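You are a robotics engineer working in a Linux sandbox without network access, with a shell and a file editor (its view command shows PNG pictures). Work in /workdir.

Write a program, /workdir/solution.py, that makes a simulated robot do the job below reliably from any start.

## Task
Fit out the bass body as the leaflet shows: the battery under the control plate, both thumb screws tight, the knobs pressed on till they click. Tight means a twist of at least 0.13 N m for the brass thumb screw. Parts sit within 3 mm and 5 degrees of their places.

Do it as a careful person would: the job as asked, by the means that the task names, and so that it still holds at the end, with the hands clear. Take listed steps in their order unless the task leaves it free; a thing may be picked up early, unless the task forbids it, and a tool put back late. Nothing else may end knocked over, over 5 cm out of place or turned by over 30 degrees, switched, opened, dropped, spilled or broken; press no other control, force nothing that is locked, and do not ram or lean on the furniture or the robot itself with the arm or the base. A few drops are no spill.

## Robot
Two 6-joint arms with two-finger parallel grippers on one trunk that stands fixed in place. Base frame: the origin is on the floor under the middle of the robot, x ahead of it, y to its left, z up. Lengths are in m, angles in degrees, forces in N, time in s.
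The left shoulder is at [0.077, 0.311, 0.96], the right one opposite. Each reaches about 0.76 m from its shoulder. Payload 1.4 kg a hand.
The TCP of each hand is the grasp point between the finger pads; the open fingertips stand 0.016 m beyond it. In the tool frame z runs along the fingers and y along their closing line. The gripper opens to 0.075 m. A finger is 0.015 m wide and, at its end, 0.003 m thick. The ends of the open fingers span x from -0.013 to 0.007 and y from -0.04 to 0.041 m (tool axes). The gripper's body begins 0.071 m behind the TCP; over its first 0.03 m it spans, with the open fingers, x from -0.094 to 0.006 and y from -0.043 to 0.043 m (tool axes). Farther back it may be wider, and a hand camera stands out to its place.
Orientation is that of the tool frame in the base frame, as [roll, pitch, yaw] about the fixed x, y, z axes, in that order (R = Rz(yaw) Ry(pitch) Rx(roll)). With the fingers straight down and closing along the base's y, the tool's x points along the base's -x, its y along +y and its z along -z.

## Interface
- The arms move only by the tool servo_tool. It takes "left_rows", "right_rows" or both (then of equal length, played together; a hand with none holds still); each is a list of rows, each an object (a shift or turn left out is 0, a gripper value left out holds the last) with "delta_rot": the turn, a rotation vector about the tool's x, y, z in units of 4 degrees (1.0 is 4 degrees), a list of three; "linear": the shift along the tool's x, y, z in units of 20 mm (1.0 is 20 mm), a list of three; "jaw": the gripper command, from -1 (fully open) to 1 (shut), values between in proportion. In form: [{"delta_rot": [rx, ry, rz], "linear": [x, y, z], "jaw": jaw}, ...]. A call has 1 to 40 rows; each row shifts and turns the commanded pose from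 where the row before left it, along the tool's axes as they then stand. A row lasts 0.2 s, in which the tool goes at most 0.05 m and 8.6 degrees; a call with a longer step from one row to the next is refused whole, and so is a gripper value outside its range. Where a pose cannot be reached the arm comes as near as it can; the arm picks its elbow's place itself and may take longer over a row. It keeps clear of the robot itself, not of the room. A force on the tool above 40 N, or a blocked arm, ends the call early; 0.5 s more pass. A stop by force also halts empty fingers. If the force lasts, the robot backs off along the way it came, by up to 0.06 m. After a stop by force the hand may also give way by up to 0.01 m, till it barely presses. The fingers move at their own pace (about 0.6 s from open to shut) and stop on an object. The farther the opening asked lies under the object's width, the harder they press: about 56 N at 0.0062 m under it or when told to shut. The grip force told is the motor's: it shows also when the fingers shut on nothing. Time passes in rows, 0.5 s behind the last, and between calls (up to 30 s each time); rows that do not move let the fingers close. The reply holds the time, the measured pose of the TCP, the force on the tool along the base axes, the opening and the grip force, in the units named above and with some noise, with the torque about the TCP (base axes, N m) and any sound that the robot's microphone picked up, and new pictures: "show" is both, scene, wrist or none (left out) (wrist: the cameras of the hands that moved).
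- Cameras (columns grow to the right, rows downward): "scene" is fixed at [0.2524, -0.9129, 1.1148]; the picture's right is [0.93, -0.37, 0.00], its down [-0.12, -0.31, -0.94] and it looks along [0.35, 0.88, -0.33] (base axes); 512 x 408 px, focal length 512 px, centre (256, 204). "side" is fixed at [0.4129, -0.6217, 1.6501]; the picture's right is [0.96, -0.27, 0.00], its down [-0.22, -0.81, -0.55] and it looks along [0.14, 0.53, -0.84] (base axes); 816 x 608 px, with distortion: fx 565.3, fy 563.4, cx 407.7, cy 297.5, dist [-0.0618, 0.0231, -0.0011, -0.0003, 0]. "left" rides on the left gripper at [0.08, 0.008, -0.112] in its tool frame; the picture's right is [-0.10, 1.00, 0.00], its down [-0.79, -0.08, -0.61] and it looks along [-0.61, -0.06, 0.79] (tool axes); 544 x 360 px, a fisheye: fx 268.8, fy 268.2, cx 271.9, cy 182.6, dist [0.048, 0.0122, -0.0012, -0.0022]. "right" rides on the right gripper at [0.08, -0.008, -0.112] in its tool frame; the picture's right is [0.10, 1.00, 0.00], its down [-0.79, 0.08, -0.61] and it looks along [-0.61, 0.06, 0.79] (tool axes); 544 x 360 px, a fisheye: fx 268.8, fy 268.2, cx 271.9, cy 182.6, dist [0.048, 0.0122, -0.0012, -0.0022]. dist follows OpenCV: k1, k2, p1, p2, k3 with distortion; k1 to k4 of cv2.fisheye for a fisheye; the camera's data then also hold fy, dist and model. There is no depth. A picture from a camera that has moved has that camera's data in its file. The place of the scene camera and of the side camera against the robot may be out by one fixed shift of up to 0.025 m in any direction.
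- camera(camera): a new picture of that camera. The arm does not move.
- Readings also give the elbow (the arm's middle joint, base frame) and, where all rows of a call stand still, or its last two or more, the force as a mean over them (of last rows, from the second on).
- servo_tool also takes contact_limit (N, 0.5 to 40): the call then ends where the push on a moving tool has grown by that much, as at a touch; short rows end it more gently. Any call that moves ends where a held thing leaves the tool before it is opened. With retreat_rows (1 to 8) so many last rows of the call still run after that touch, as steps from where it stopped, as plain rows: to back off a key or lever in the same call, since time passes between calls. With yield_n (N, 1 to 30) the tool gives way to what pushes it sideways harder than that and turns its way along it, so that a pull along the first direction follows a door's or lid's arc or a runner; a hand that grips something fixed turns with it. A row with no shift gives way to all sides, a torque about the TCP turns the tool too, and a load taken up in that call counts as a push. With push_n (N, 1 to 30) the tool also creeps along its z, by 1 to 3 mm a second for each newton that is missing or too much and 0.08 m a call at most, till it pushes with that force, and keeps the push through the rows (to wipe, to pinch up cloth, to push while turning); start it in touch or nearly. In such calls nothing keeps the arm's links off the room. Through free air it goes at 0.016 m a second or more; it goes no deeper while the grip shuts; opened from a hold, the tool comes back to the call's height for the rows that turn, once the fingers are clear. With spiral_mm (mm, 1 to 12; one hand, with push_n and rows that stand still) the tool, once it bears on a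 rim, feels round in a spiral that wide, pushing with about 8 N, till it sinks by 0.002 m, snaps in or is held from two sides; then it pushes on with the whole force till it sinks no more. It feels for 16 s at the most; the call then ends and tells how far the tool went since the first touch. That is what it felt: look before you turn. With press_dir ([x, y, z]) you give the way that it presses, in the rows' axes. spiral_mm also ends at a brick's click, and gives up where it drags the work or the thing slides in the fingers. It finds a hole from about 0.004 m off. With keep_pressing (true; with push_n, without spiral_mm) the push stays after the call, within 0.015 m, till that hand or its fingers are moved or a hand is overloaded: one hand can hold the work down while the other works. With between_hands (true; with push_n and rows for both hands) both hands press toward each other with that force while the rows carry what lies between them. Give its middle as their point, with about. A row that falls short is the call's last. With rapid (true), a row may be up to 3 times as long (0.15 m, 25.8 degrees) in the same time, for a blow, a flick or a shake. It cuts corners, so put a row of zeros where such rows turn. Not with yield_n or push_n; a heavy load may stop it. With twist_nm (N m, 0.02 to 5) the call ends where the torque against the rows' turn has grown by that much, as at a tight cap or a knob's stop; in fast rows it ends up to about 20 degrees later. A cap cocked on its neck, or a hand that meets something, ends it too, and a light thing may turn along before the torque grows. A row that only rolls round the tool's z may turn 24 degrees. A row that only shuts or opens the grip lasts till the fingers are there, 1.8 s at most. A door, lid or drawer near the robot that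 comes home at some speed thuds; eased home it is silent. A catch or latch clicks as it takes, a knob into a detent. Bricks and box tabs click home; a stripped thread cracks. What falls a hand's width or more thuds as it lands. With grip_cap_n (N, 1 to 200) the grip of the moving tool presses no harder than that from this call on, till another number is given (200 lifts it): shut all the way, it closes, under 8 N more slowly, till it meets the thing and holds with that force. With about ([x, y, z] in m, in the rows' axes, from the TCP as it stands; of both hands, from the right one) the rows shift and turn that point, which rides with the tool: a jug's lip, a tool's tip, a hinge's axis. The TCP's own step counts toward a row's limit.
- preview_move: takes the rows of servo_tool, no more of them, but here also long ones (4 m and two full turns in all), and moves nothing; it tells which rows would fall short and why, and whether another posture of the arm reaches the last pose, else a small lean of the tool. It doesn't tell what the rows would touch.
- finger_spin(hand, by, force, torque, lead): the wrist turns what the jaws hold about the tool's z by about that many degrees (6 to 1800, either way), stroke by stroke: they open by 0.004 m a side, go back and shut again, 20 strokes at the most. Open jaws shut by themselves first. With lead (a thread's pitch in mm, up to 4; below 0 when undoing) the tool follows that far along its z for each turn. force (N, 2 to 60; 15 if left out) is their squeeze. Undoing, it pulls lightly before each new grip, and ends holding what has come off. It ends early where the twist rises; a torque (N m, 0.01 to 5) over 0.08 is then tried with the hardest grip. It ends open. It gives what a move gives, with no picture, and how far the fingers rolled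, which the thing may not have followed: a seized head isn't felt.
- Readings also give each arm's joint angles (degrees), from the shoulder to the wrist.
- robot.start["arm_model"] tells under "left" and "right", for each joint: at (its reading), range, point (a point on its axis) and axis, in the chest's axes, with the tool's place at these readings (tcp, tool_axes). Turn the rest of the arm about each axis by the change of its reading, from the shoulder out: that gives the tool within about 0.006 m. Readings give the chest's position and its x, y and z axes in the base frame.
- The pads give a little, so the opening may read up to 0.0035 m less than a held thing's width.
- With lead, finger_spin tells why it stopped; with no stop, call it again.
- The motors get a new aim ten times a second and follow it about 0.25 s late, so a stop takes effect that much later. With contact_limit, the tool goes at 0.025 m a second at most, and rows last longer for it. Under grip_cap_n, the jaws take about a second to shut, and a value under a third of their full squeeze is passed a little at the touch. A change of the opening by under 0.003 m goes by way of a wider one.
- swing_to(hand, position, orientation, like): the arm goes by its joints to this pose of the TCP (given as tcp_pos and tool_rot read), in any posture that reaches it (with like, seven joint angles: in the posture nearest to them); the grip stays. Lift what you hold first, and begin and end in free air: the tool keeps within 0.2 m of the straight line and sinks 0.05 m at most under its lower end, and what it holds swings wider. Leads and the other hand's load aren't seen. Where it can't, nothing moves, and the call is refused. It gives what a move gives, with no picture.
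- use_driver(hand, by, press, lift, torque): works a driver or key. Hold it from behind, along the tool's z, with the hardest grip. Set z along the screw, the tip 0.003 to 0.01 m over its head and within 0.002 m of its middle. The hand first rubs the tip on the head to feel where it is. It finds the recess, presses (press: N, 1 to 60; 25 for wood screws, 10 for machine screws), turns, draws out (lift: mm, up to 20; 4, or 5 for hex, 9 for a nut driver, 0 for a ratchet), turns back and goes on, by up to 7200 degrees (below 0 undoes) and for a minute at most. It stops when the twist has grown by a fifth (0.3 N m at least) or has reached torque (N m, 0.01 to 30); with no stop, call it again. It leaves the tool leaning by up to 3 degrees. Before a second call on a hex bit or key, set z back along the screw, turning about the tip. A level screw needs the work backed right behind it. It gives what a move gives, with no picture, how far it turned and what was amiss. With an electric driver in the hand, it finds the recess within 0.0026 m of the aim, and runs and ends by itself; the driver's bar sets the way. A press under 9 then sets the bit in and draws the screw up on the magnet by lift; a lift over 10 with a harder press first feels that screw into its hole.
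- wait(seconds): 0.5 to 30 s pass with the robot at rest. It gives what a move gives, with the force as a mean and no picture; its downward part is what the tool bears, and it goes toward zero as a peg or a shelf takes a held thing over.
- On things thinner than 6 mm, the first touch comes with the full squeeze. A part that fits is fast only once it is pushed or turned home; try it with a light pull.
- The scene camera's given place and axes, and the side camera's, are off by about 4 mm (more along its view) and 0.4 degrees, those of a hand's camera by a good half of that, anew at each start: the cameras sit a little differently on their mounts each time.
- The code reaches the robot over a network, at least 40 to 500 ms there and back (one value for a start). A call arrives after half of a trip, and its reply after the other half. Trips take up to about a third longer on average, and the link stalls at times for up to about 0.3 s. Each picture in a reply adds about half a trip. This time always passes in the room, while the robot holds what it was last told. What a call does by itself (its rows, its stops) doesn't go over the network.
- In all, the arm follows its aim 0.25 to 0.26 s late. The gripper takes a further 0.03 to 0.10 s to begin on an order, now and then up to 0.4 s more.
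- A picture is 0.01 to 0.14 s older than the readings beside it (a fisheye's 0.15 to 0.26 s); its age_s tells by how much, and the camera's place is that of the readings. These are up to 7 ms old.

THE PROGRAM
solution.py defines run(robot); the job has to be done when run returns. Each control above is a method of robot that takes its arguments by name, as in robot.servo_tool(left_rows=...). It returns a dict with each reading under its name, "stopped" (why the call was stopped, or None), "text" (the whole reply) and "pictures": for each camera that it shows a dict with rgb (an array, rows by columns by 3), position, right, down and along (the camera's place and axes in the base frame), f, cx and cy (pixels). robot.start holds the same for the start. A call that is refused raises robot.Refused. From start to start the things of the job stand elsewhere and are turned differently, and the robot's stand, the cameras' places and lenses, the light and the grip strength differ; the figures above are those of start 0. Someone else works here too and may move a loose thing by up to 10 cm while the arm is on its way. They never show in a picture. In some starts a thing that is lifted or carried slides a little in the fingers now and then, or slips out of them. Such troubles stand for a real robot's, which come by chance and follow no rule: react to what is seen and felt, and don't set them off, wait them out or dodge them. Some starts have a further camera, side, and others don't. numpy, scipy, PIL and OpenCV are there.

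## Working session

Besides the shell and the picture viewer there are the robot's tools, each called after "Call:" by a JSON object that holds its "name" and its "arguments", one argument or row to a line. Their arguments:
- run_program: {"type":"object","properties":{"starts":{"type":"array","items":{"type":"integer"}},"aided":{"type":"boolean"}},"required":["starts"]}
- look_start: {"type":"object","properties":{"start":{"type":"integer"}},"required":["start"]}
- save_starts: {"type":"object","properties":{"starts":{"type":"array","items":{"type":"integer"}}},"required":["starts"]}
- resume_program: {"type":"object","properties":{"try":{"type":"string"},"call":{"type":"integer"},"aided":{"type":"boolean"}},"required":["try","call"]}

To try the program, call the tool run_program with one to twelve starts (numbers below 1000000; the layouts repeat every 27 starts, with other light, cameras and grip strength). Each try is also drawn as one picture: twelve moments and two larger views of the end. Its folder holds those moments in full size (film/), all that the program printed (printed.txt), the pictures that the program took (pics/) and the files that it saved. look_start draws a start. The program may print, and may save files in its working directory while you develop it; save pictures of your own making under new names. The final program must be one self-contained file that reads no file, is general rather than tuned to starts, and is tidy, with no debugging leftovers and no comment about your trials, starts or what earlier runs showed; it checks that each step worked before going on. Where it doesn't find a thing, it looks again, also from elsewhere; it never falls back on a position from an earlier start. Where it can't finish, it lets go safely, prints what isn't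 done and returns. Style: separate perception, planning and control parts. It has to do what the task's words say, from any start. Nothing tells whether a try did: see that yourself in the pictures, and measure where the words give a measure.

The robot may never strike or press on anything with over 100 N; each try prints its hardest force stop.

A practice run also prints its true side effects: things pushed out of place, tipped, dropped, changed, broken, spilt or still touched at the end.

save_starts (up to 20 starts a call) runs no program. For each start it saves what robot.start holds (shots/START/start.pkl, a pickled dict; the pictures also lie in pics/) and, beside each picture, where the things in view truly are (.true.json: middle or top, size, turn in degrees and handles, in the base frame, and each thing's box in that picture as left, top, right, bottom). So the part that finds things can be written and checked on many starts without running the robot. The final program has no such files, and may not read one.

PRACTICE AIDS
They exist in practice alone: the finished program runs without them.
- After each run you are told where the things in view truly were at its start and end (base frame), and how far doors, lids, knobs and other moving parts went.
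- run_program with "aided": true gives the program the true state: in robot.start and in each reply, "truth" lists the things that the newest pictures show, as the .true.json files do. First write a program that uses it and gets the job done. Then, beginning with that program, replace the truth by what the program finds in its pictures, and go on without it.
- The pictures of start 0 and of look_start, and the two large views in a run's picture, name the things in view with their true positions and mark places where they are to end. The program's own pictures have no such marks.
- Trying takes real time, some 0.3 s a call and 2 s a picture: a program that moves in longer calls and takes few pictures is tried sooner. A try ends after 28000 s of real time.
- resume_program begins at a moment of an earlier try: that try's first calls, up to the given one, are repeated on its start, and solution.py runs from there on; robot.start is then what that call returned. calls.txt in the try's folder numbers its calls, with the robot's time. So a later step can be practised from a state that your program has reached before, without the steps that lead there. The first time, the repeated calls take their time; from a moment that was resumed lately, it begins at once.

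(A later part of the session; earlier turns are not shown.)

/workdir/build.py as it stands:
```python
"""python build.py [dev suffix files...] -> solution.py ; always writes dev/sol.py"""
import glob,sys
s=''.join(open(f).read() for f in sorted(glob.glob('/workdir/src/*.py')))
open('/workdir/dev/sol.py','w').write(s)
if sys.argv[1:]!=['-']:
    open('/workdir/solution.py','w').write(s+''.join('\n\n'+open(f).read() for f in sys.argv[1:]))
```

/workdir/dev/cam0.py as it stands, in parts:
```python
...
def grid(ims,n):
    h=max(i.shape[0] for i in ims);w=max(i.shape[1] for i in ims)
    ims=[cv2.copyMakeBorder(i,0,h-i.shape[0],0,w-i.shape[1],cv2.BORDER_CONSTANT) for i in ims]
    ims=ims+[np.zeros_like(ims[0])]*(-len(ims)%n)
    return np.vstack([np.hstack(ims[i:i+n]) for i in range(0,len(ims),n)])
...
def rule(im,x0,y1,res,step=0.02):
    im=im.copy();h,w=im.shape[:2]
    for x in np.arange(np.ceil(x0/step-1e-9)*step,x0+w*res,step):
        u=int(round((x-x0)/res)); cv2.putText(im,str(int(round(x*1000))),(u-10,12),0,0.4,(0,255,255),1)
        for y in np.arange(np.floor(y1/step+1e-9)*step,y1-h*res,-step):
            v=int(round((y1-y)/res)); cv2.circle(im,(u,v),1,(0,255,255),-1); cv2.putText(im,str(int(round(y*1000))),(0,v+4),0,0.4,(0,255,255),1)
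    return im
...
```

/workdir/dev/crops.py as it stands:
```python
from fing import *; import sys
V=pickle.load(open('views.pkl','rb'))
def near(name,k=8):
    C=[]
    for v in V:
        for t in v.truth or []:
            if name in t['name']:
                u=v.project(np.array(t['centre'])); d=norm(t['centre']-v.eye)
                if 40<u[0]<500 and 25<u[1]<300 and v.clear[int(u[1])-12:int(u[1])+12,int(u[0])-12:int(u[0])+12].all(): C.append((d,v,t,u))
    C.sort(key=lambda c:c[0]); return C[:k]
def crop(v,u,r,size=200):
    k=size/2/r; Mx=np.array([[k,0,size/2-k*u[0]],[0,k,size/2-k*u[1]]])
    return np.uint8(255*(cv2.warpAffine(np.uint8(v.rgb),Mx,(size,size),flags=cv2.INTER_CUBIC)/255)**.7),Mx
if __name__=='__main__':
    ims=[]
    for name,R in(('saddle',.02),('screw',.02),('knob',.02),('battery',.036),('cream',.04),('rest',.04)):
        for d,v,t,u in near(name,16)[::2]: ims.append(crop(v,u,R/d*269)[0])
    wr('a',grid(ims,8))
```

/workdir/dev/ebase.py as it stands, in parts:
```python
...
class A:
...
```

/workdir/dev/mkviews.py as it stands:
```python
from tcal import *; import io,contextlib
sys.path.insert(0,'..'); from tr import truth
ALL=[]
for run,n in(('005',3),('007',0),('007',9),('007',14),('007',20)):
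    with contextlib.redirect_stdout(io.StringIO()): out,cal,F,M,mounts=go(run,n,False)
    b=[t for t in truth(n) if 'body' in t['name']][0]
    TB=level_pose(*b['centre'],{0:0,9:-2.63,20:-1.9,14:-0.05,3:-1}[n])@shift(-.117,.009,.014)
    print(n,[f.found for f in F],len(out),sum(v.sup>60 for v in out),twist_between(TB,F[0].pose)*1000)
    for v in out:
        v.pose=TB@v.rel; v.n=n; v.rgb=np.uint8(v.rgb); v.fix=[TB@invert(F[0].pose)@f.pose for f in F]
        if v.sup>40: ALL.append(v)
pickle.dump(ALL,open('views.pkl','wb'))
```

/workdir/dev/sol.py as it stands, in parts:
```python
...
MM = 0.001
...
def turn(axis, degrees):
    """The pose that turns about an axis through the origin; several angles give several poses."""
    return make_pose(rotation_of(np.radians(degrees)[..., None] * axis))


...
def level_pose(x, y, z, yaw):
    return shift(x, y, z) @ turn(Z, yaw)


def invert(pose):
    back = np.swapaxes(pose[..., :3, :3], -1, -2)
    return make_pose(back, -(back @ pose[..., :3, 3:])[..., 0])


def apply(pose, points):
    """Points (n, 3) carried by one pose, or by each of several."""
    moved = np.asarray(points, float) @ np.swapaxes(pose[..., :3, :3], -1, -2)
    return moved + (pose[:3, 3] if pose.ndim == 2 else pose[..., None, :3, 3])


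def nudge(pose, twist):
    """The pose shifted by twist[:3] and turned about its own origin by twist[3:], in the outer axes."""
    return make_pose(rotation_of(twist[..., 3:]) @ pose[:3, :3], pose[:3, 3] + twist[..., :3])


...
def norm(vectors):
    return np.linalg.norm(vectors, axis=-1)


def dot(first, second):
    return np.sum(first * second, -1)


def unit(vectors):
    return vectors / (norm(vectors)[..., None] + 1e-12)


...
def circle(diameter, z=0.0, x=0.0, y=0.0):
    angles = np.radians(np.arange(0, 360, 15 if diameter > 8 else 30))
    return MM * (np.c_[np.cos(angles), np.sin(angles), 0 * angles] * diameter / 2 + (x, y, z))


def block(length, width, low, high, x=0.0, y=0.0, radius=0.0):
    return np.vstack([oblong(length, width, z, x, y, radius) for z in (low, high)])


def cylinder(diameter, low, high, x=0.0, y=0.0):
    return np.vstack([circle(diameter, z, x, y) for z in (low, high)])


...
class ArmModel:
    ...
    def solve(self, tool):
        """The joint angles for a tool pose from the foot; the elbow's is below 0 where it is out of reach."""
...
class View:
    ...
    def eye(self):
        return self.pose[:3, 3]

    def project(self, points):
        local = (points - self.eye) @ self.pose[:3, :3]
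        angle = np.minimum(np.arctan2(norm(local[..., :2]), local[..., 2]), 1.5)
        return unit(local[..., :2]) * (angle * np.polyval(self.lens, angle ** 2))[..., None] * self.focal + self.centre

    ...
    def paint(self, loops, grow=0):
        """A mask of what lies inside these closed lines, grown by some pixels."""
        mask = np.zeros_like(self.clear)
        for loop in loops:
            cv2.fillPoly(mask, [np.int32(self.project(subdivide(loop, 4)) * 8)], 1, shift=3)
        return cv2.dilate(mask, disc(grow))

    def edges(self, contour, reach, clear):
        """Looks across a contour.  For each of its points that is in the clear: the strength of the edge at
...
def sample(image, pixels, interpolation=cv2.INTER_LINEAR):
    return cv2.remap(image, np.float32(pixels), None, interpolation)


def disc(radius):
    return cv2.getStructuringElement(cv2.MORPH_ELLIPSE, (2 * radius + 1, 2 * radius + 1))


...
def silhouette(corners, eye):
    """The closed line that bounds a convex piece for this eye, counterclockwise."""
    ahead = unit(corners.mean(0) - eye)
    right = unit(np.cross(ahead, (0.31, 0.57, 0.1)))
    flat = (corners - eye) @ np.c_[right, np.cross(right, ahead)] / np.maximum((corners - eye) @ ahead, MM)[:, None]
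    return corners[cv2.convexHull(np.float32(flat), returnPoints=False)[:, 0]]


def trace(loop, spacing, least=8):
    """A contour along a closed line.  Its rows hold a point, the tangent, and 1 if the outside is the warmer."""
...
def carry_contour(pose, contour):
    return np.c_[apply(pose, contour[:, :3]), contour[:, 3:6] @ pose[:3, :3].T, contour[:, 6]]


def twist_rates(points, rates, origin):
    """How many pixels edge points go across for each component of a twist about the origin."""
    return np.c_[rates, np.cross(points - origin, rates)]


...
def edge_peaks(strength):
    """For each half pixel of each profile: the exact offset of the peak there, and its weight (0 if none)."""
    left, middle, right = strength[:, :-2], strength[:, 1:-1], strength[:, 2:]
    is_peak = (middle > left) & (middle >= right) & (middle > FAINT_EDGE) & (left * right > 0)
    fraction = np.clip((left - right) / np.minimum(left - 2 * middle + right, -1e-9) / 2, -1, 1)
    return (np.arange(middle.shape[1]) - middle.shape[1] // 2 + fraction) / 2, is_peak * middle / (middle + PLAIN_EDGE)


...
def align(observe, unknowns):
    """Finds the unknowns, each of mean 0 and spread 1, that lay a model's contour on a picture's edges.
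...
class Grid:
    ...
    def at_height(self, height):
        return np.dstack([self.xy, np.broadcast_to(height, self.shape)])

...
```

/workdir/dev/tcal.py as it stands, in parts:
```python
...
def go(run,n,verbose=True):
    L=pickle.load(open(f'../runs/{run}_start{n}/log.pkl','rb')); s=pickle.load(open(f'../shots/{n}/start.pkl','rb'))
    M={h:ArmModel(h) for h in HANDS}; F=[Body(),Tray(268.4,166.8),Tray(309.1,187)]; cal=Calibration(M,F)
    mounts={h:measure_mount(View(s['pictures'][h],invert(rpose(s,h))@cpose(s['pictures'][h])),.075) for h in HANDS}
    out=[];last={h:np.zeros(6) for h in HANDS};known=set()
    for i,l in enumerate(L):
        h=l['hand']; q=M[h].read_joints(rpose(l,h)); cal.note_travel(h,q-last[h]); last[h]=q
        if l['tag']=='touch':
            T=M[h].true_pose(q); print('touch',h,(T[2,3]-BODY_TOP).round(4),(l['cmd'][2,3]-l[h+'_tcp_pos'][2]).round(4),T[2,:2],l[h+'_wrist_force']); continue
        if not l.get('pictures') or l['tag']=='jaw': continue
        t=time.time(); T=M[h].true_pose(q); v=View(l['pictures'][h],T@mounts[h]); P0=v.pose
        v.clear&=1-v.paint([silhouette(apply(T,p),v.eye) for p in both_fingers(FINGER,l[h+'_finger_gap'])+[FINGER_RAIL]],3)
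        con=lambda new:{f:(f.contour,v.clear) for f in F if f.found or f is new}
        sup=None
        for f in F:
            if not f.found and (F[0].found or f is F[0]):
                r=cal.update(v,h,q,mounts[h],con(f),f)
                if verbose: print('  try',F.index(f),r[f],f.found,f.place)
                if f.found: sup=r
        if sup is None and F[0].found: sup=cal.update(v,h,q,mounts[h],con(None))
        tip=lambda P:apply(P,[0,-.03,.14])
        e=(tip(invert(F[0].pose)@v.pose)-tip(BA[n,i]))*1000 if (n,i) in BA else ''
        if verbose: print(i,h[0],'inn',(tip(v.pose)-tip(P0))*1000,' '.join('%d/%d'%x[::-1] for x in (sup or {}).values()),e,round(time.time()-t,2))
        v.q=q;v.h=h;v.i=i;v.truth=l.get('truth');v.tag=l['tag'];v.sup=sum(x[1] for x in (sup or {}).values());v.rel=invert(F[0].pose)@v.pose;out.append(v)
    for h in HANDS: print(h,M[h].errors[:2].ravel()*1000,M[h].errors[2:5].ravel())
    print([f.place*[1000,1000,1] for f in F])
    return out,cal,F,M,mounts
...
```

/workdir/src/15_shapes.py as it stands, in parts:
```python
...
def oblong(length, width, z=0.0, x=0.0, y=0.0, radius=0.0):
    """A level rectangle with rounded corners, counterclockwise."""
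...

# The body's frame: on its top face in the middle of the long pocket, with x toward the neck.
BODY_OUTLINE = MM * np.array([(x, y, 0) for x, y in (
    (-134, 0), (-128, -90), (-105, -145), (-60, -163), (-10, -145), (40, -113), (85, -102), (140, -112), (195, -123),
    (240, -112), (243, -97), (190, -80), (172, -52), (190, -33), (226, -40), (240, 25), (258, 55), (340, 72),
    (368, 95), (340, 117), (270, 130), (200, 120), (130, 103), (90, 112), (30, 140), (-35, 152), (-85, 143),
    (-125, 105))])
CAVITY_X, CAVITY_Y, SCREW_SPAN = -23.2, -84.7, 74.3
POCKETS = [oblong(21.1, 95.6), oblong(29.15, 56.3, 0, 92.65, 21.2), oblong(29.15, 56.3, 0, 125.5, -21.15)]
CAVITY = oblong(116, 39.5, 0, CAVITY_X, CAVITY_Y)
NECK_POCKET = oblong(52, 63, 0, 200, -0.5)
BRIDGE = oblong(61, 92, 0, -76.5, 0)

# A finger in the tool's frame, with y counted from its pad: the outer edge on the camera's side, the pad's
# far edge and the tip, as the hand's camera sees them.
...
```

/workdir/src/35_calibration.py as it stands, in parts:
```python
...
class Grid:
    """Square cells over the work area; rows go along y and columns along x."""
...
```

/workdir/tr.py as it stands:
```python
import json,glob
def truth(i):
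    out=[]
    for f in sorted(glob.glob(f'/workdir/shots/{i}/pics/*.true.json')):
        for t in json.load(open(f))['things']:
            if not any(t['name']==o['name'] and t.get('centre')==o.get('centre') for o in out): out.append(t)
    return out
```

View /workdir/v/a.png

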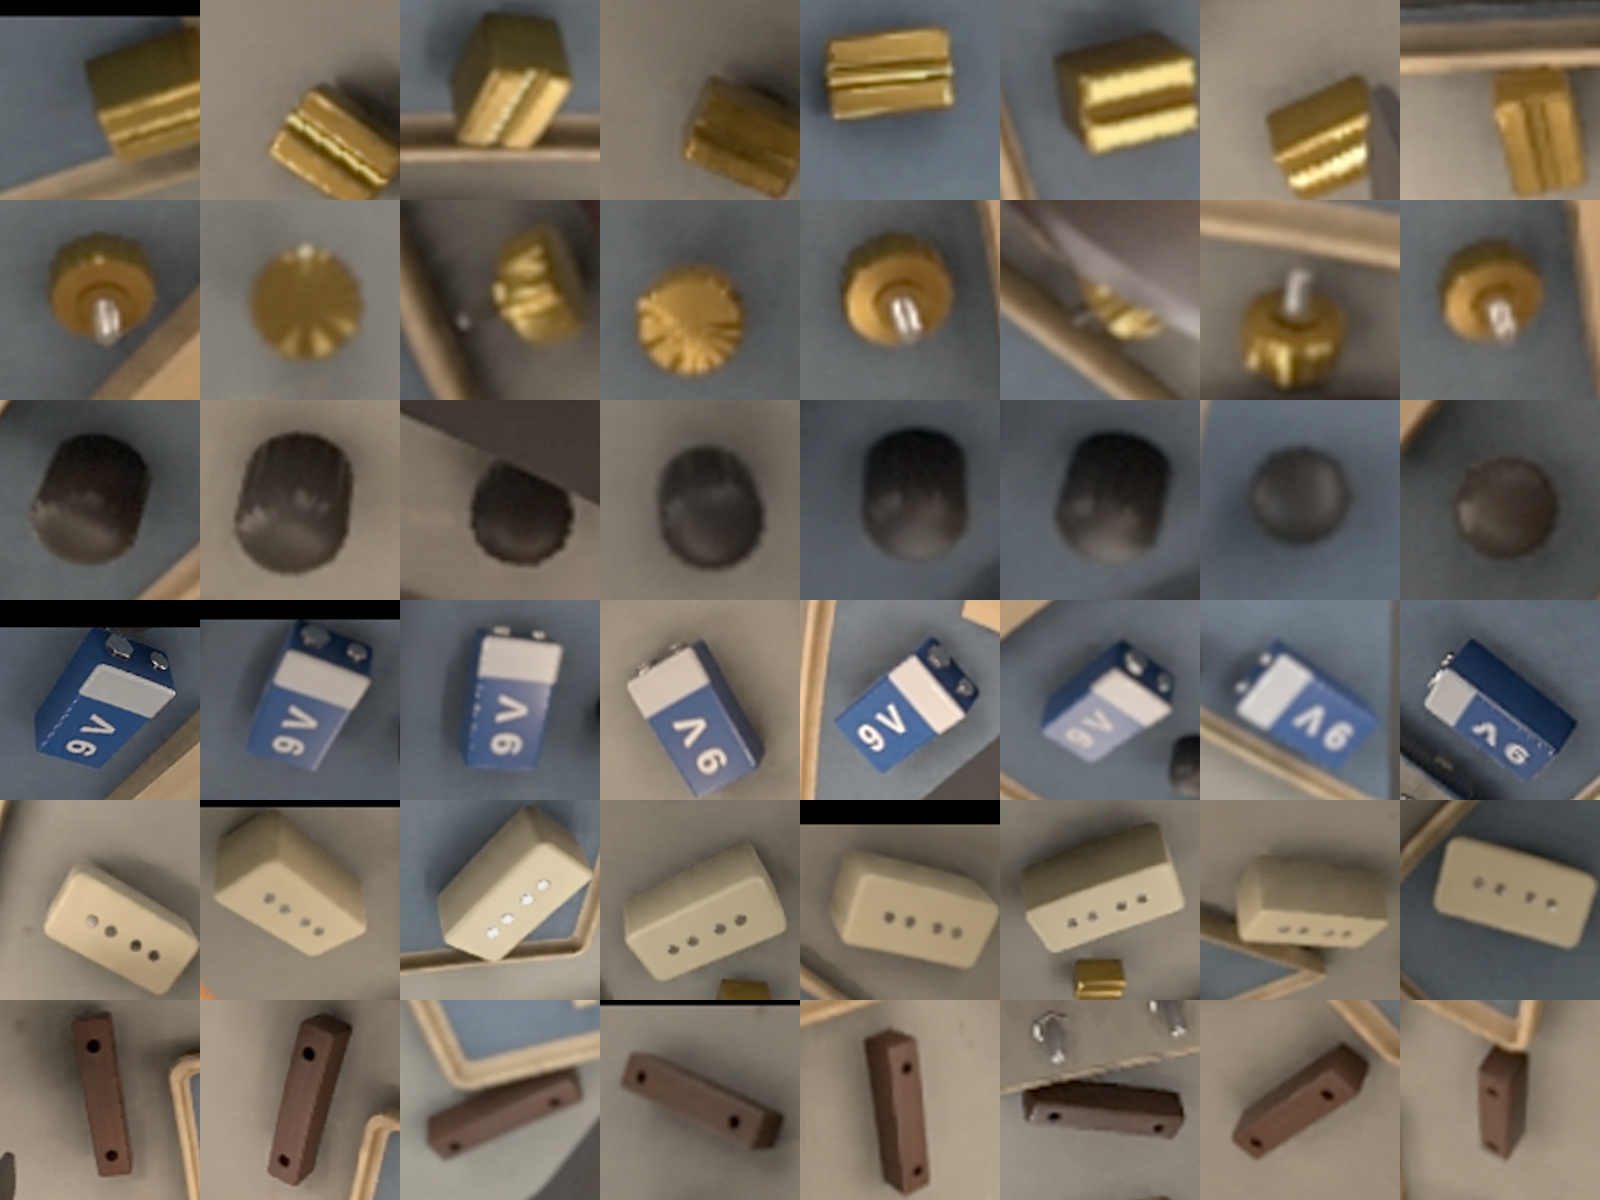

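```bash
cd /workdir/dev && python -c "
import sys; sys.path.insert(0,'..')
from tr import truth
print([(i,[t['tilt'] for t in truth(i) if 'screw' in t['name']]) for i in range(27)])
print([(i,t['name'],t['tilt']) for i in range(27) for t in truth(i) if t['tilt'] and 'screw' not in t['name']])
"; cat > meas.py <<'E'
from crops import *
def rbox(l,w,lo,hi,r,b,x=0): return np.vstack([block(l,w,lo+b,hi-b,x,radius=r),block(l-2*b,w-2*b,lo,hi,x,radius=r)])
K={
'saddle':(dict(l=22,w=15,h=7.5,b=.5),lambda g:([rbox(g['l'],g['w'],-7.5,g['h'],.9,g['b'])],[])),
'cream':(dict(l=28,w=55,h=12,b=1,r=3.5,p=5,q=14,d=4.5),lambda g:([rbox(g['l'],g['w'],-12,g['h'],g['r'],g['b'])],[circle(g['d'],g['h'],0,s*g[k]) for s in(1,-1) for k in 'pq'])),
'long':(dict(l=20,w=94,h=12,b=1,r=2.5,p=4.2,q=19,d=4.5),lambda g:([rbox(g['l'],g['w'],-12,g['h'],g['r'],g['b'])],[circle(g['d'],g['h'],0,s*g['p']+k*g['q']) for s in(1,-1) for k in (-1.5,-.5,.5,1.5)])),
'rest':(dict(l=64,w=14,h=8,b=.7,p=22,d=4.5),lambda g:([rbox(g['l'],g['w'],-8,g['h'],1.5,g['b'])],[circle(g['d'],g['h'],s*g['p']) for s in(1,-1)])),
'battery':(dict(l=46,w=26,h=8.5,b=.5,x=-1),lambda g:([rbox(g['l'],g['w'],-8.5,g['h'],.9,g['b'],g['x'])],[])),
'knob':(dict(d=20,e=19.5,h=7,f=12,t=9.5),lambda g:([np.vstack([circle(g['d'],-9.5),circle(g['e'],g['h']),circle(g['f'],g['t'])])],[])),
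'screw':(dict(d=20,lo=1,b=1,s=4,t=10),lambda g:([np.vstack([cylinder(g['d'],g['lo']+g['b'],g['t']-g['b']),cylinder(g['d']-2*g['b'],g['lo'],g['t'])]),cylinder(g['s'],-10,0)],[])),
'plate':(dict(l=166,w=50,lo=-4,hi=-2,r=24.9,p=38,s=6,t=14.5,hd=5,hp=74.3),lambda g:([block(g['l'],g['w'],g['lo'],g['hi'],radius=g['r'])]+[cylinder(g['s'],g['hi']+3,g['t'],k*g['p']) for k in(-1,0,1)],[circle(g['hd'],g['hi'],s*g['hp']) for s in(1,-1)])),
}
def cont(shape,T,eye):
    e=apply(invert(T),eye); C=[trace(silhouette(p,e),.0015) for p in shape[0]]+[trace(m,.0015) for m in shape[1] if e[2]>m[0,2]]
    return carry_contour(T,np.vstack(C))
def dense(shape,T,v):
    e=apply(invert(T),v.eye); return v.project(apply(T,np.vstack([trace(l,.0001)[:,:3] for l in [silhouette(p,e) for p in shape[0]]+shape[1]])))
from scipy.spatial import cKDTree
if __name__=='__main__':
  ims=[];OFF=[]
  for name in sys.argv[1:]:
    g,f=K[name]; G={}
    for d,v,t,u in near(name,999):
        if d<.3: G.setdefault((v.n,tuple(t['centre'])),[]).append((v,t))
    I=[]
    for key,o in G.items():
        t=o[0][1]; o=o[:7]
        if len(o)<3 or t['tilt']==90: continue
        flip=180*(name=='screw' and key[0]==20 and t['centre'][2]>.733)
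        I.append(dict(key=key,V=[v for v,_ in o],T=level_pose(*t['centre'],t['yaw'])@turn(X,flip),sd=np.array([.006,.006,.0015,.03,.03,.03])))
        for v in I[-1]['V']: v.rgb=np.float32(v.rgb)
    for it in range(5):
        sh=f(g);H=np.eye(len(g))*2;b=0
        for s in I:
            def obs(w,reach):
                T=nudge(s['T'],w*s['sd']);S=[];R=[];s['px']=[]
                for v in s['V']:
                    C=cont(sh,T,v.eye); seen,st,r=v.edges(C,reach,v.clear); S.append(st);R.append(twist_rates(C[seen,:3],r,T[:3,3])*s['sd']); u=v.project(C[seen,:3]); s['px'].append((u,unit(v.project(C[seen,:3]+1e-4*C[seen,3:6])-u)[:,::-1]*(-1,1)))
                return np.vstack(S),np.vstack(R)
            w,_,s['on']=align(obs,6); st,A=obs(w,3); s['T']=nudge(s['T'],w*s['sd']); s['sd']=np.array([.002]*3+[.02]*3)
            if s['on'].mean()<.35: continue
            o,wt=edge_peaks(st); k=(wt/(1+o**2/4)).argmax(1); i=np.arange(len(k)); o=o[i,k]; wt=2*wt[i,k]/(1+o**2)**2
            B=[]
            for nm in g:
                sh2=f({**g,nm:g[nm]+.05}); col=[]
                for v,(u,n) in zip(s['V'],s['px']): D=dense(sh2,s['T'],v); col.append(dot(D[cKDTree(D).query(u)[1]]-u,n)/.05)
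                B.append(np.concatenate(col))
            B=np.array(B).T; Hi=np.linalg.inv(A.T@(A*wt[:,None])+np.eye(6)); AB=A.T@(B*wt[:,None])
            H=H+B.T@(B*wt[:,None])-AB.T@Hi@AB; b=b+B.T@(wt*o)-AB.T@Hi@(A.T@(wt*o))
        for nm,d in zip(g,np.linalg.solve(H,b)): g[nm]+=d
    print(name,{k:round(float(x),2) for k,x in g.items()},[round(float(s['on'].mean()),2) for s in I])
    for s in I: OFF.append((s['key'][0],*s['key'][1][:2],*(s['T'][:3,3]-s['key'][1])*1000,s['on'].mean()))
    for s in (I*8)[:8]:
        v=s['V'].pop(0); s['V'].append(v); c=s['T'][:3,3]; im,Mx=crop(v,v.project(c),1.25*norm(sh[0][0]).max()/norm(c-v.eye)*269)
        for u in v.project(cont(sh,s['T'],v.eye)[:,:3])@Mx[:,:2].T+Mx[:,2]: cv2.circle(im,tuple(np.int32(u*16)),8,(0,255,0),-1,cv2.LINE_AA,4)
        ims.append(im)
    for v in V: v.rgb=np.uint8(v.rgb)
  wr('a',grid(ims,8)); O=np.array(OFF)
  for n in set(O[:,0]):
    o=O[(O[:,0]==n)&(O[:,6]>.5)]; x,y=o[:,1]-.45,o[:,2]; A=np.r_[np.c_[1+0*x,0*x,x,-y],np.c_[0*x,1+0*x,y,x]]; r=np.r_[o[:,3],o[:,4]]; s=np.linalg.lstsq(A,r)[0]; print(n,len(o),'dx dy scale yaw',s,'res',np.std(r-A@s).round(2),'z',o[:,5].round(1))
E
time python meas.py saddle cream long rest battery knob screw plate
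```

```text
[(0, [90, 0]), (1, [0, 180]), (2, [0, 0]), (3, [0, 0]), (4, [0, 0]), (5, [0, 0]), (6, [0, 180]), (7, [0, 21]), (8, [90, 0]), (9, [0, 90]), (10, [0, 0]), (11, [0, 0]), (12, [0, 0]), (13, [0, 0]), (14, [0, 0]), (15, [0, 90]), (16, [180, 0]), (17, [0, 0]), (18, [0, 0]), (19, [0, 0]), (20, [0, 0]), (21, [0, 0]), (22, [0, 0]), (23, [0, 0]), (24, [0, 0]), (25, [0, 0]), (26, [0, 0])]
[(1, 'control plate', 1), (4, 'control plate', 2), (10, 'control plate', 2), (14, 'control plate', 7), (16, 'control plate', 3), (17, 'control plate', 3), (18, 'control plate', 3), (20, 'control plate', 2)]
saddle {'l': 21.64, 'w': 14.58, 'h': 7.88, 'b': 0.89} [0.68, 0.78, 0.67, 0.84, 0.78, 0.53, 0.66, 0.86, 0.87, 0.93]
cream {'l': 28.08, 'w': 55.26, 'h': 12.43, 'b': 1.37, 'r': 3.94, 'p': 5.54, 'q': 13.66, 'd': 3.82} [0.8, 0.92, 0.83, 0.84, 0.82, 0.74]
long {'l': 19.36, 'w': 94.16, 'h': 11.52, 'b': 1.0, 'r': 3.85, 'p': 4.04, 'q': 19.25, 'd': 5.03} [0.73, 0.81, 0.88]
rest {'l': 64.76, 'w': 13.72, 'h': 8.5, 'b': 1.37, 'p': 22.46, 'd': 4.71} [0.62]
battery {'l': 45.53, 'w': 25.3, 'h': 7.84, 'b': 0.55, 'x': -0.39} [0.7, 0.85, 0.77, 0.75, 0.78]
knob {'d': 19.24, 'e': 19.62, 'h': 5.67, 'f': 13.4, 't': 9.29} [0.63, 0.72, 0.89, 0.88, 0.8, 0.85, 1.0, 0.81, 0.9, 0.88]
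screw {'d': 19.49, 'lo': 1.16, 'b': 0.61, 's': 3.29, 't': 9.98} [0.76, 0.47, 0.61, 0.63]
plate {'l': 169.33, 'w': 50.84, 'lo': -2.69, 'hi': -2.25, 'r': 23.2, 'p': 38.02, 's': 6.09, 't': 13.18, 'hd': 4.05, 'hp': 74.56} [0.56, 0.63, 0.65, 0.66]
0.0 7 dx dy scale yaw [0.72 3.42 9.47 1.45] res 0.4 z [-0.7 -0.2  0.7  0.4  1.2  0.2  0.4]
3.0 6 dx dy scale yaw [ 3.17  5.03  8.28 -7.91] res 0.64 z [ 0.9 -0.2  4.4  1.6  0.4  1.8]
9.0 7 dx dy scale yaw [ 2.76  4.74  9.57 -2.81] res 1.04 z [-1.5 -1.   0.5  1.3  2.3  1.6  5.3]
14.0 12 dx dy scale yaw [ 1.47  4.39 10.56 -0.85] res 0.3 z [-0.6 -0.2 -0.1 -0.1 -0.2 -0.2  1.5 -0.   1.3 -0.   0.7  0.9]
20.0 10 dx dy scale yaw [ 2.71  3.04 11.43 -1.16] res 0.8 z [-2.9 -1.1  0.   0.8 -0.8  0.3  0.9  2.   0.4 -0.5]
real	0m18.955s
user	0m32.185s
sys	0m0.283s
```

View /workdir/v/a.png

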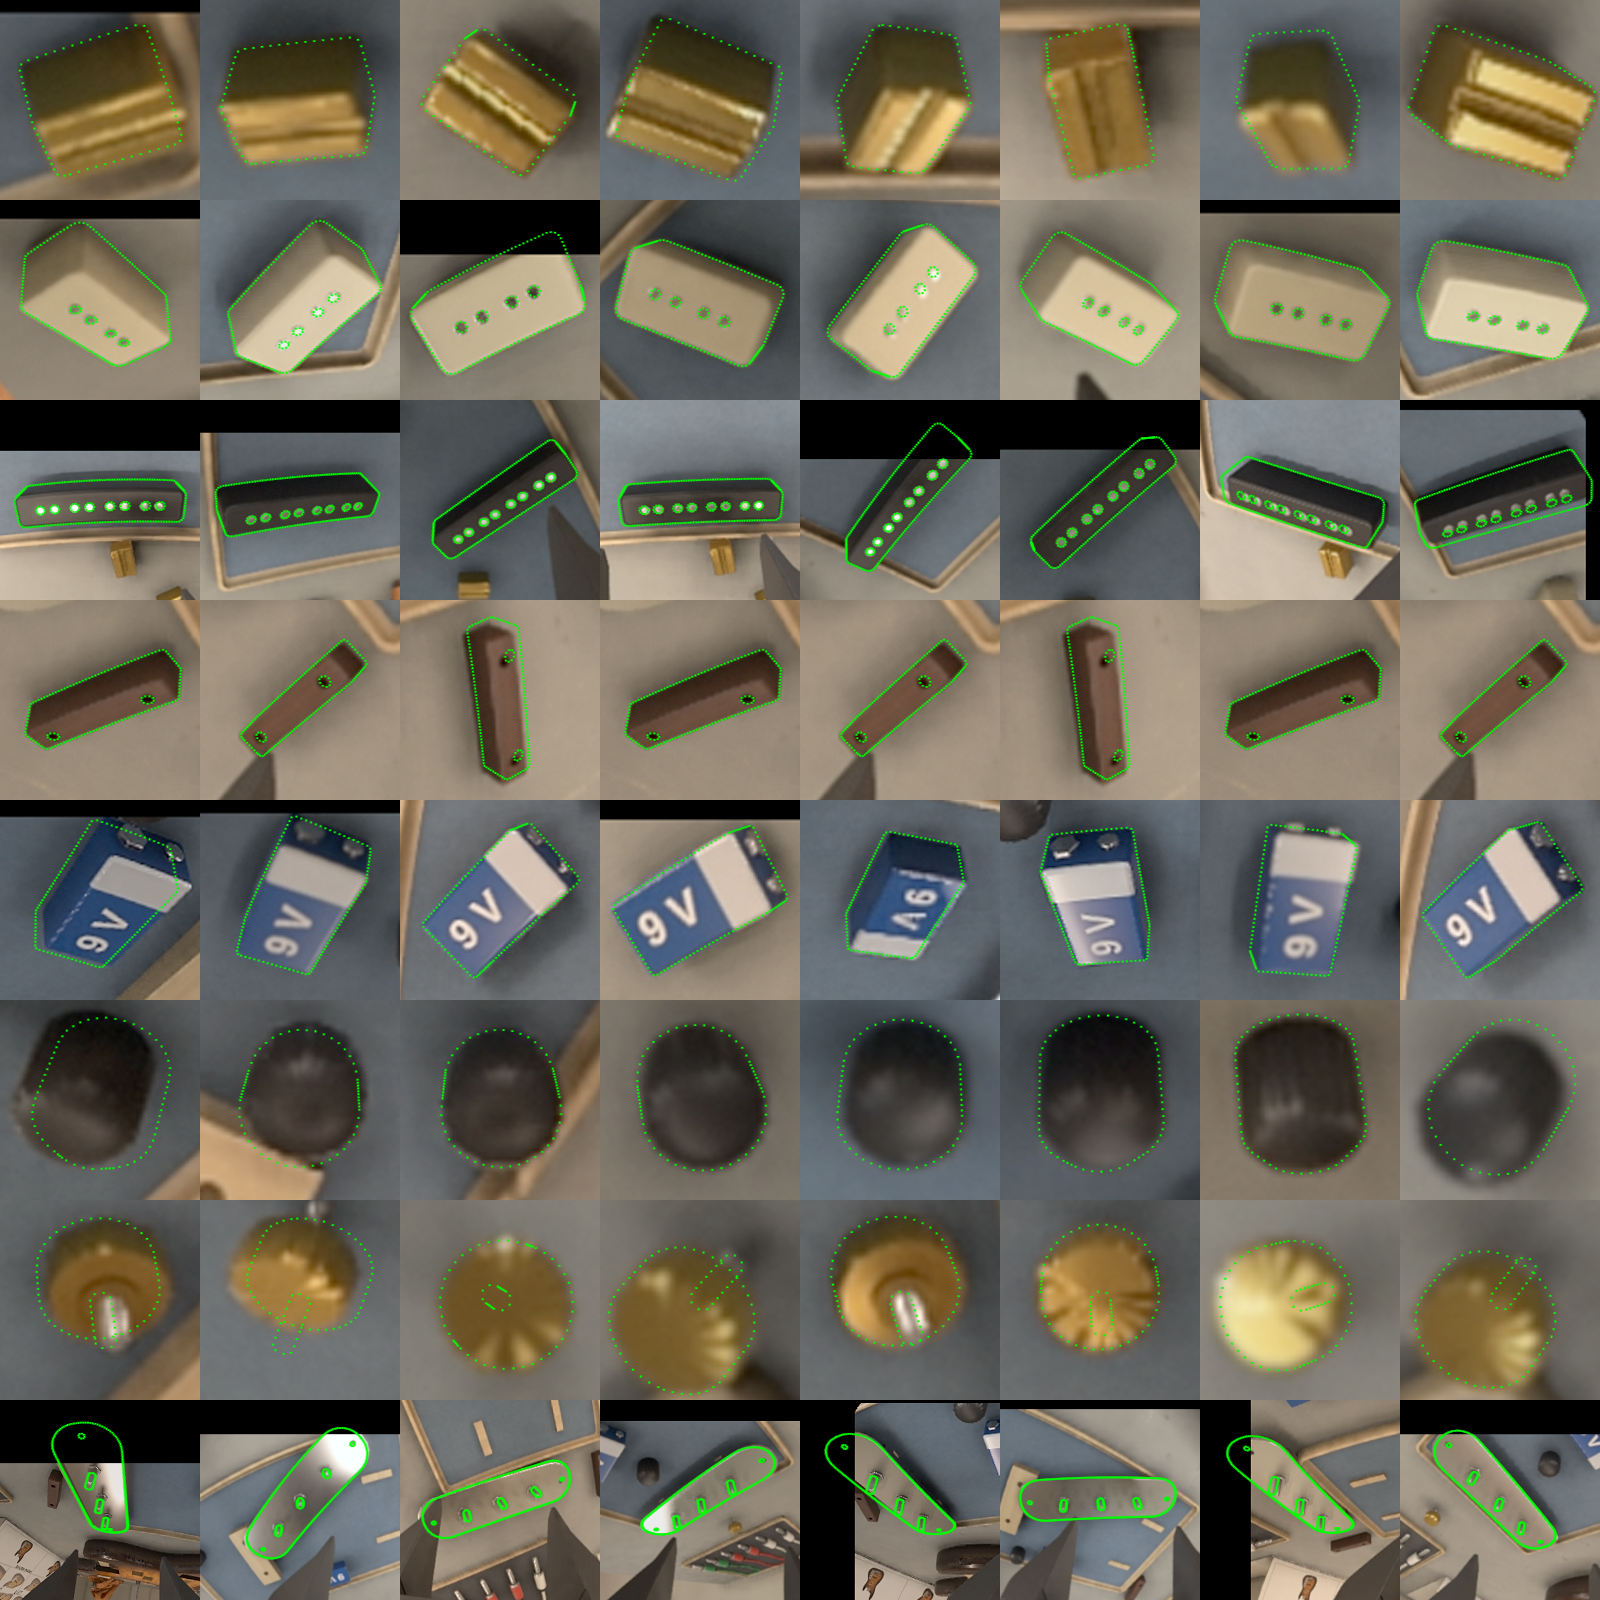

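```bash
cd /workdir && python - <<'E'
s=open('src/15_shapes.py').read()
a=s.index("# The body's frame"); b=s.index("# A finger in")
s=s[:a]+'''# The body's frame: on its top face in the middle of the long pocket, with x toward the neck.
BODY_OUTLINE = MM * np.array([(x, y, 0) for x, y in (
    (-133, 0), (-127, -89), (-104, -144), (-59, -161), (-10, -144), (40, -112), (84, -101), (139, -111), (193, -122),
    (238, -111), (241, -96), (188, -79), (170, -51), (188, -33), (224, -40), (238, 25), (255, 54), (337, 71),
    (364, 94), (337, 116), (267, 129), (198, 119), (129, 102), (89, 111), (30, 139), (-35, 150), (-84, 142),
    (-124, 104))])
CAVITY_X, CAVITY_Y, SCREW_SPAN, SHAFT_PITCH = -23.0, -83.85, 73.6, 37.7
POCKETS = [oblong(20.9, 94.65), oblong(28.85, 55.75, 0, 91.7, 21), oblong(28.85, 55.75, 0, 124.25, -20.95)]
CAVITY = oblong(114.85, 39.1, 0, CAVITY_X, CAVITY_Y)
NECK_POCKET = oblong(52, 62, 0, 198, -0.5)
BRIDGE = oblong(60, 91, 0, -75.7, 0)

'''+s[b:]
open('src/15_shapes.py','w').write(s)
s=open('src/35_calibration.py').read()
s=s.replace('9.86','10.2').replace('5.06','5.4').replace('7.45','7.8')
open('src/35_calibration.py','w').write(s)
E
python build.py - ; cd dev; sed -i 's/Tray(268.4,166.8),Tray(309.1,187)/Tray(265.7,165.1),Tray(306,185.1)/' tcal.py; sed -i 's/shift(-.117,.009,.014)/shift(-.119,.005,.014)/; s/3:-1}/3:-.6}/; s/9:-2.63/9:-2.5/' mkviews.py; python mkviews.py; python meas.py saddle cream long rest battery knob screw plate; for n in 9 14 20; do python tcal.py $n | grep touch | awk '{print $2,$3}' | sed -n '9,11p;33,35p' | tr '\n' ' '; echo; done
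cat > col.py <<'E'
from meas import *
im=np.full((700,1400,3),255,np.uint8)
COL=dict(saddle=(230,170,0),cream=(0,200,0),long=(0,0,0),rest=(160,0,0),battery=(0,0,255),knob=(90,90,90),screw=(255,120,0),felt=(0,200,220),rim=(255,0,255),table=(190,190,190),body=(255,0,0))
rng=np.random.default_rng(0); G=Grid(.01); W=[]
for v in V[::2]:
    rgb=cv2.GaussianBlur(np.float32(v.rgb),(0,0),.7); B,L,R=v.fix
    big=v.paint([apply(B,BODY_OUTLINE),apply(B,BODY_OUTLINE-.043*Z),apply(L,oblong(290,190)),apply(R,oblong(330,210))],5)
    tab=v.paint([apply(B,oblong(500,1000,-43))])&(1-big)&v.clear
    if tab.sum()<2000: continue
    w=np.median(rgb[tab>0],0); W.append((v.n,v.h=='left',*w))
    M=dict(table=tab,felt=v.paint([apply(L,oblong(230,130,5))]),body=v.paint([apply(B,oblong(50,100,0,45,30))]),rim=0*tab)
    for u in np.int32(v.project(apply(L,trace(oblong(265.7,165.1,10),.02)[:,:3]))+.5):
        if 0<u[0]<544 and 0<u[1]<360 and v.h=='left': M['rim'][u[1],u[0]]=1
    for t in v.truth or []:
        for k in K:
            if k in t['name'] and k!='plate' and norm(t['centre']-v.eye)<.33 and t['tilt']==0 and t['centre'][0]>.25:
                M[k]=cv2.erode(v.paint([silhouette(apply(level_pose(*t['centre'],t['yaw']),K[k][1](K[k][0])[0][0]),v.eye)]),disc(3))
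    for k,m in M.items():
        p=rgb[(m&v.clear)>0]
        if len(p):
            p=np.log((p[rng.integers(len(p),size=25)]+6)/(w+6))
            for r,g,b in p:
                cv2.circle(im,(int(300+(r-b)*200),int(350-(r+b-2*g)*300)),1,COL[k],-1); cv2.circle(im,(int(1000+(r-b)*200),int(200-g*200)),1,COL[k],-1)
for x0 in(300,1000):
    for x in np.arange(-1,2,.5): cv2.putText(im,str(x),(int(x0+x*200)-10,695),0,.4,(0,0,0))
for y in np.arange(-1,1.1,.25): cv2.putText(im,str(y),(0,int(354-y*300)),0,.4,(0,0,0))
for y in np.arange(-2,1.1,.5): cv2.putText(im,str(y),(700,int(204-y*200)),0,.4,(0,0,0))
wr('a',im); W=np.array(W)
for n in set(W[:,0]):
    for h in(0,1): w=W[(W[:,0]==n)&(W[:,1]==h),2:]; print(n,h,w.mean(0),w[:,1].std().round(1),np.log(w[:,0]/w[:,2]).std().round(2))
E
python col.py
```

```text
3 [np.True_, np.True_, np.True_] 59 52 [-13.86  -1.03   0.     0.     0.     1.22]
0 [np.True_, np.True_, np.True_] 64 61 [-6.44  0.45  0.    0.    0.    1.85]
9 [np.True_, np.True_, np.True_] 64 61 [-12.93   5.97   0.     0.     0.     4.37]
14 [np.True_, np.True_, np.True_] 64 61 [-5.79  0.58  0.    0.    0.   -0.56]
20 [np.True_, np.True_, np.True_] 64 62 [-7.13  0.94  0.    0.    0.   -0.5 ]
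saddle {'l': 21.5, 'w': 14.48, 'h': 7.92, 'b': 0.93} [0.71, 0.81, 0.84, 0.76, 0.8, 0.72, 0.74, 0.89, 0.88]
cream {'l': 27.9, 'w': 54.9, 'h': 12.59, 'b': 1.56, 'r': 4.11, 'p': 5.49, 'q': 13.57, 'd': 3.76} [0.8, 0.95, 0.86, 0.8, 0.84, 0.76]
long {'l': 19.3, 'w': 93.36, 'h': 11.51, 'b': 1.14, 'r': 3.78, 'p': 4.01, 'q': 19.09, 'd': 4.9} [0.87, 0.77, 0.94]
rest {'l': 63.86, 'w': 13.71, 'h': 8.18, 'b': 1.37, 'p': 22.2, 'd': 4.56} [0.82]
battery {'l': 45.39, 'w': 25.15, 'h': 7.85, 'b': 0.58, 'x': -0.48} [0.88, 0.82, 0.78, 0.77, 0.78]
knob {'d': 19.21, 'e': 19.4, 'h': 5.63, 'f': 13.54, 't': 8.8} [0.63, 0.71, 0.77, 0.89, 0.91, 0.88, 0.94, 1.0, 0.81, 0.77, 0.92, 0.83]
screw {'d': 19.3, 'lo': 0.73, 'b': 0.72, 's': 3.19, 't': 9.88} [0.79, 0.47, 0.7, 0.64, 0.77]
plate {'l': 169.68, 'w': 50.01, 'lo': -2.91, 'hi': -1.96, 'r': 22.41, 'p': 38.18, 's': 5.85, 't': 13.22, 'hd': 4.09, 'hp': 74.3} [0.71, 0.76, 0.7, 0.77]
0.0 7 dx dy scale yaw [-1.    0.1   0.99  0.99] res 0.24 z [-0.5 -0.1  0.6  0.5  1.7  0.4  0.8]
3.0 6 dx dy scale yaw [ 0.36  1.43  1.05 -1.34] res 0.46 z [ 0.5 -0.2  1.9  1.2  1.2  1.7]
9.0 9 dx dy scale yaw [0.07 0.1  1.63 1.81] res 0.92 z [-0.9 -1.7  0.5  1.6  2.4  2.3 -1.2  0.8  1.6]
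14.0 11 dx dy scale yaw [-0.48 -0.49  1.94 -0.88] res 0.39 z [-0.7  0.   0.1 -0.6 -0.2  1.3  0.   1.2  1.   1.1  0.4]
20.0 11 dx dy scale yaw [-0.91 -0.28  2.23 -0.79] res 0.67 z [-1.2 -0.9  0.4  0.2 -0.4 -0.   1.9  1.9  2.5  0.3 -1. ]
left 0.0154 left 0.0152 left 0.015 right 0.0144 right 0.0142 right 0.014 
left 0.015 left 0.0148 left 0.0143 right 0.0157 right 0.0154 right 0.0151 
left 0.0154 left 0.0151 left 0.0149 right 0.0155 right 0.0154 right 0.0152 
0.0 0 [107.93  94.2   79.84] 8.9 0.04
0.0 1 [104.18  89.07  72.75] 9.2 0.06
3.0 0 [127.3  106.21  87.38] 36.9 0.08
3.0 1 [131.36 109.03  87.97] 26.3 0.14
9.0 0 [89.22 82.06 72.09] 17.8 0.03
9.0 1 [100.05  90.27  77.38] 10.3 0.02
14.0 0 [119.71 107.96  95.47] 13.7 0.08
14.0 1 [108.22  96.84  81.75] 13.8 0.07
20.0 0 [103.18  88.04  70.27] 9.0 0.05
20.0 1 [86.18 77.83 63.61] 12.5 0.06
```

View /workdir/v/a.png

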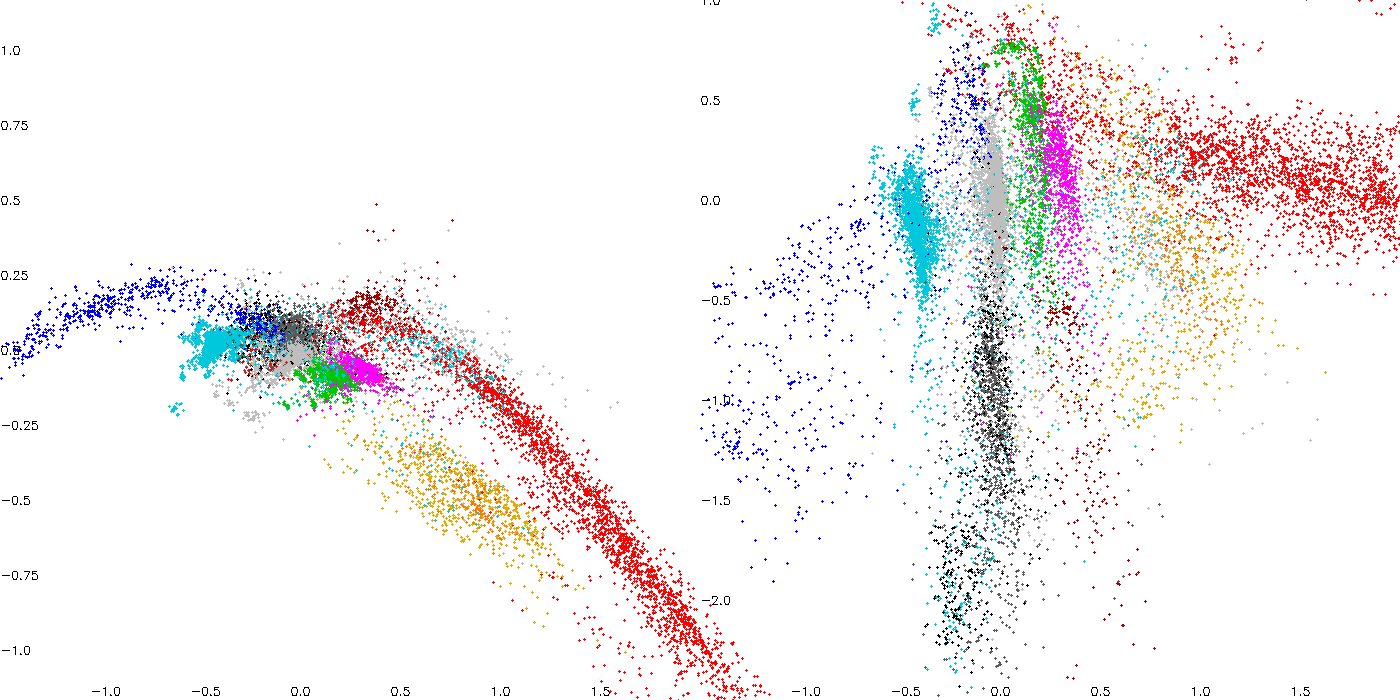

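```bash
cd /workdir/dev && cat > blk.py <<'E'
from crops import *; from cam0 import rule
G=Grid(.0005,(-.17,-.11),(.17,.11)); ims=[]
for z in (.012,.019):
    I=[]
    for v in V:
        if v.n in(14,) and v.h=='right':
            P=apply(v.fix[2],G.at_height(z)); u=v.project(P); m=sample(v.clear,u,0)*(norm(P-v.eye)<.3)
            I.append(np.where(m[...,None]>0,sample(np.float32(v.rgb),u),np.nan))
    ims.append(rule(np.uint8(np.nan_to_num(np.nanmean(I,0))*1.3)[::-1],-.17,.11,.0005))
c=[]
for v in V:
    for p in([-.047,0,.01],[.113,.04,.01]):
        P=apply(v.fix[2],p); u=v.project(P)
        if v.n in(14,20) and 50<u[0]<490 and 30<u[1]<130: c.append((norm(P-v.eye),v,u))
c.sort(key=lambda x:x[0]); cr=[]
for d,v,u in c[:10]:
    im,Mx=crop(v,u,.06/d*269,272)
    for b in(block(28,84,5,19,-47),block(12,28,5,19,112,40),block(12,28,5,19,112,-40)):
        for q in v.project(apply(v.fix[2],b))@Mx[:,:2].T+Mx[:,2]: cv2.circle(im,tuple(np.int32(q)),2,(0,255,0),-1)
    cr.append(im)
wr('a',np.vstack([grid(ims,2),grid(cr,5)]))
E
python blk.py 2>/dev/null
```

```text
(no output)
```

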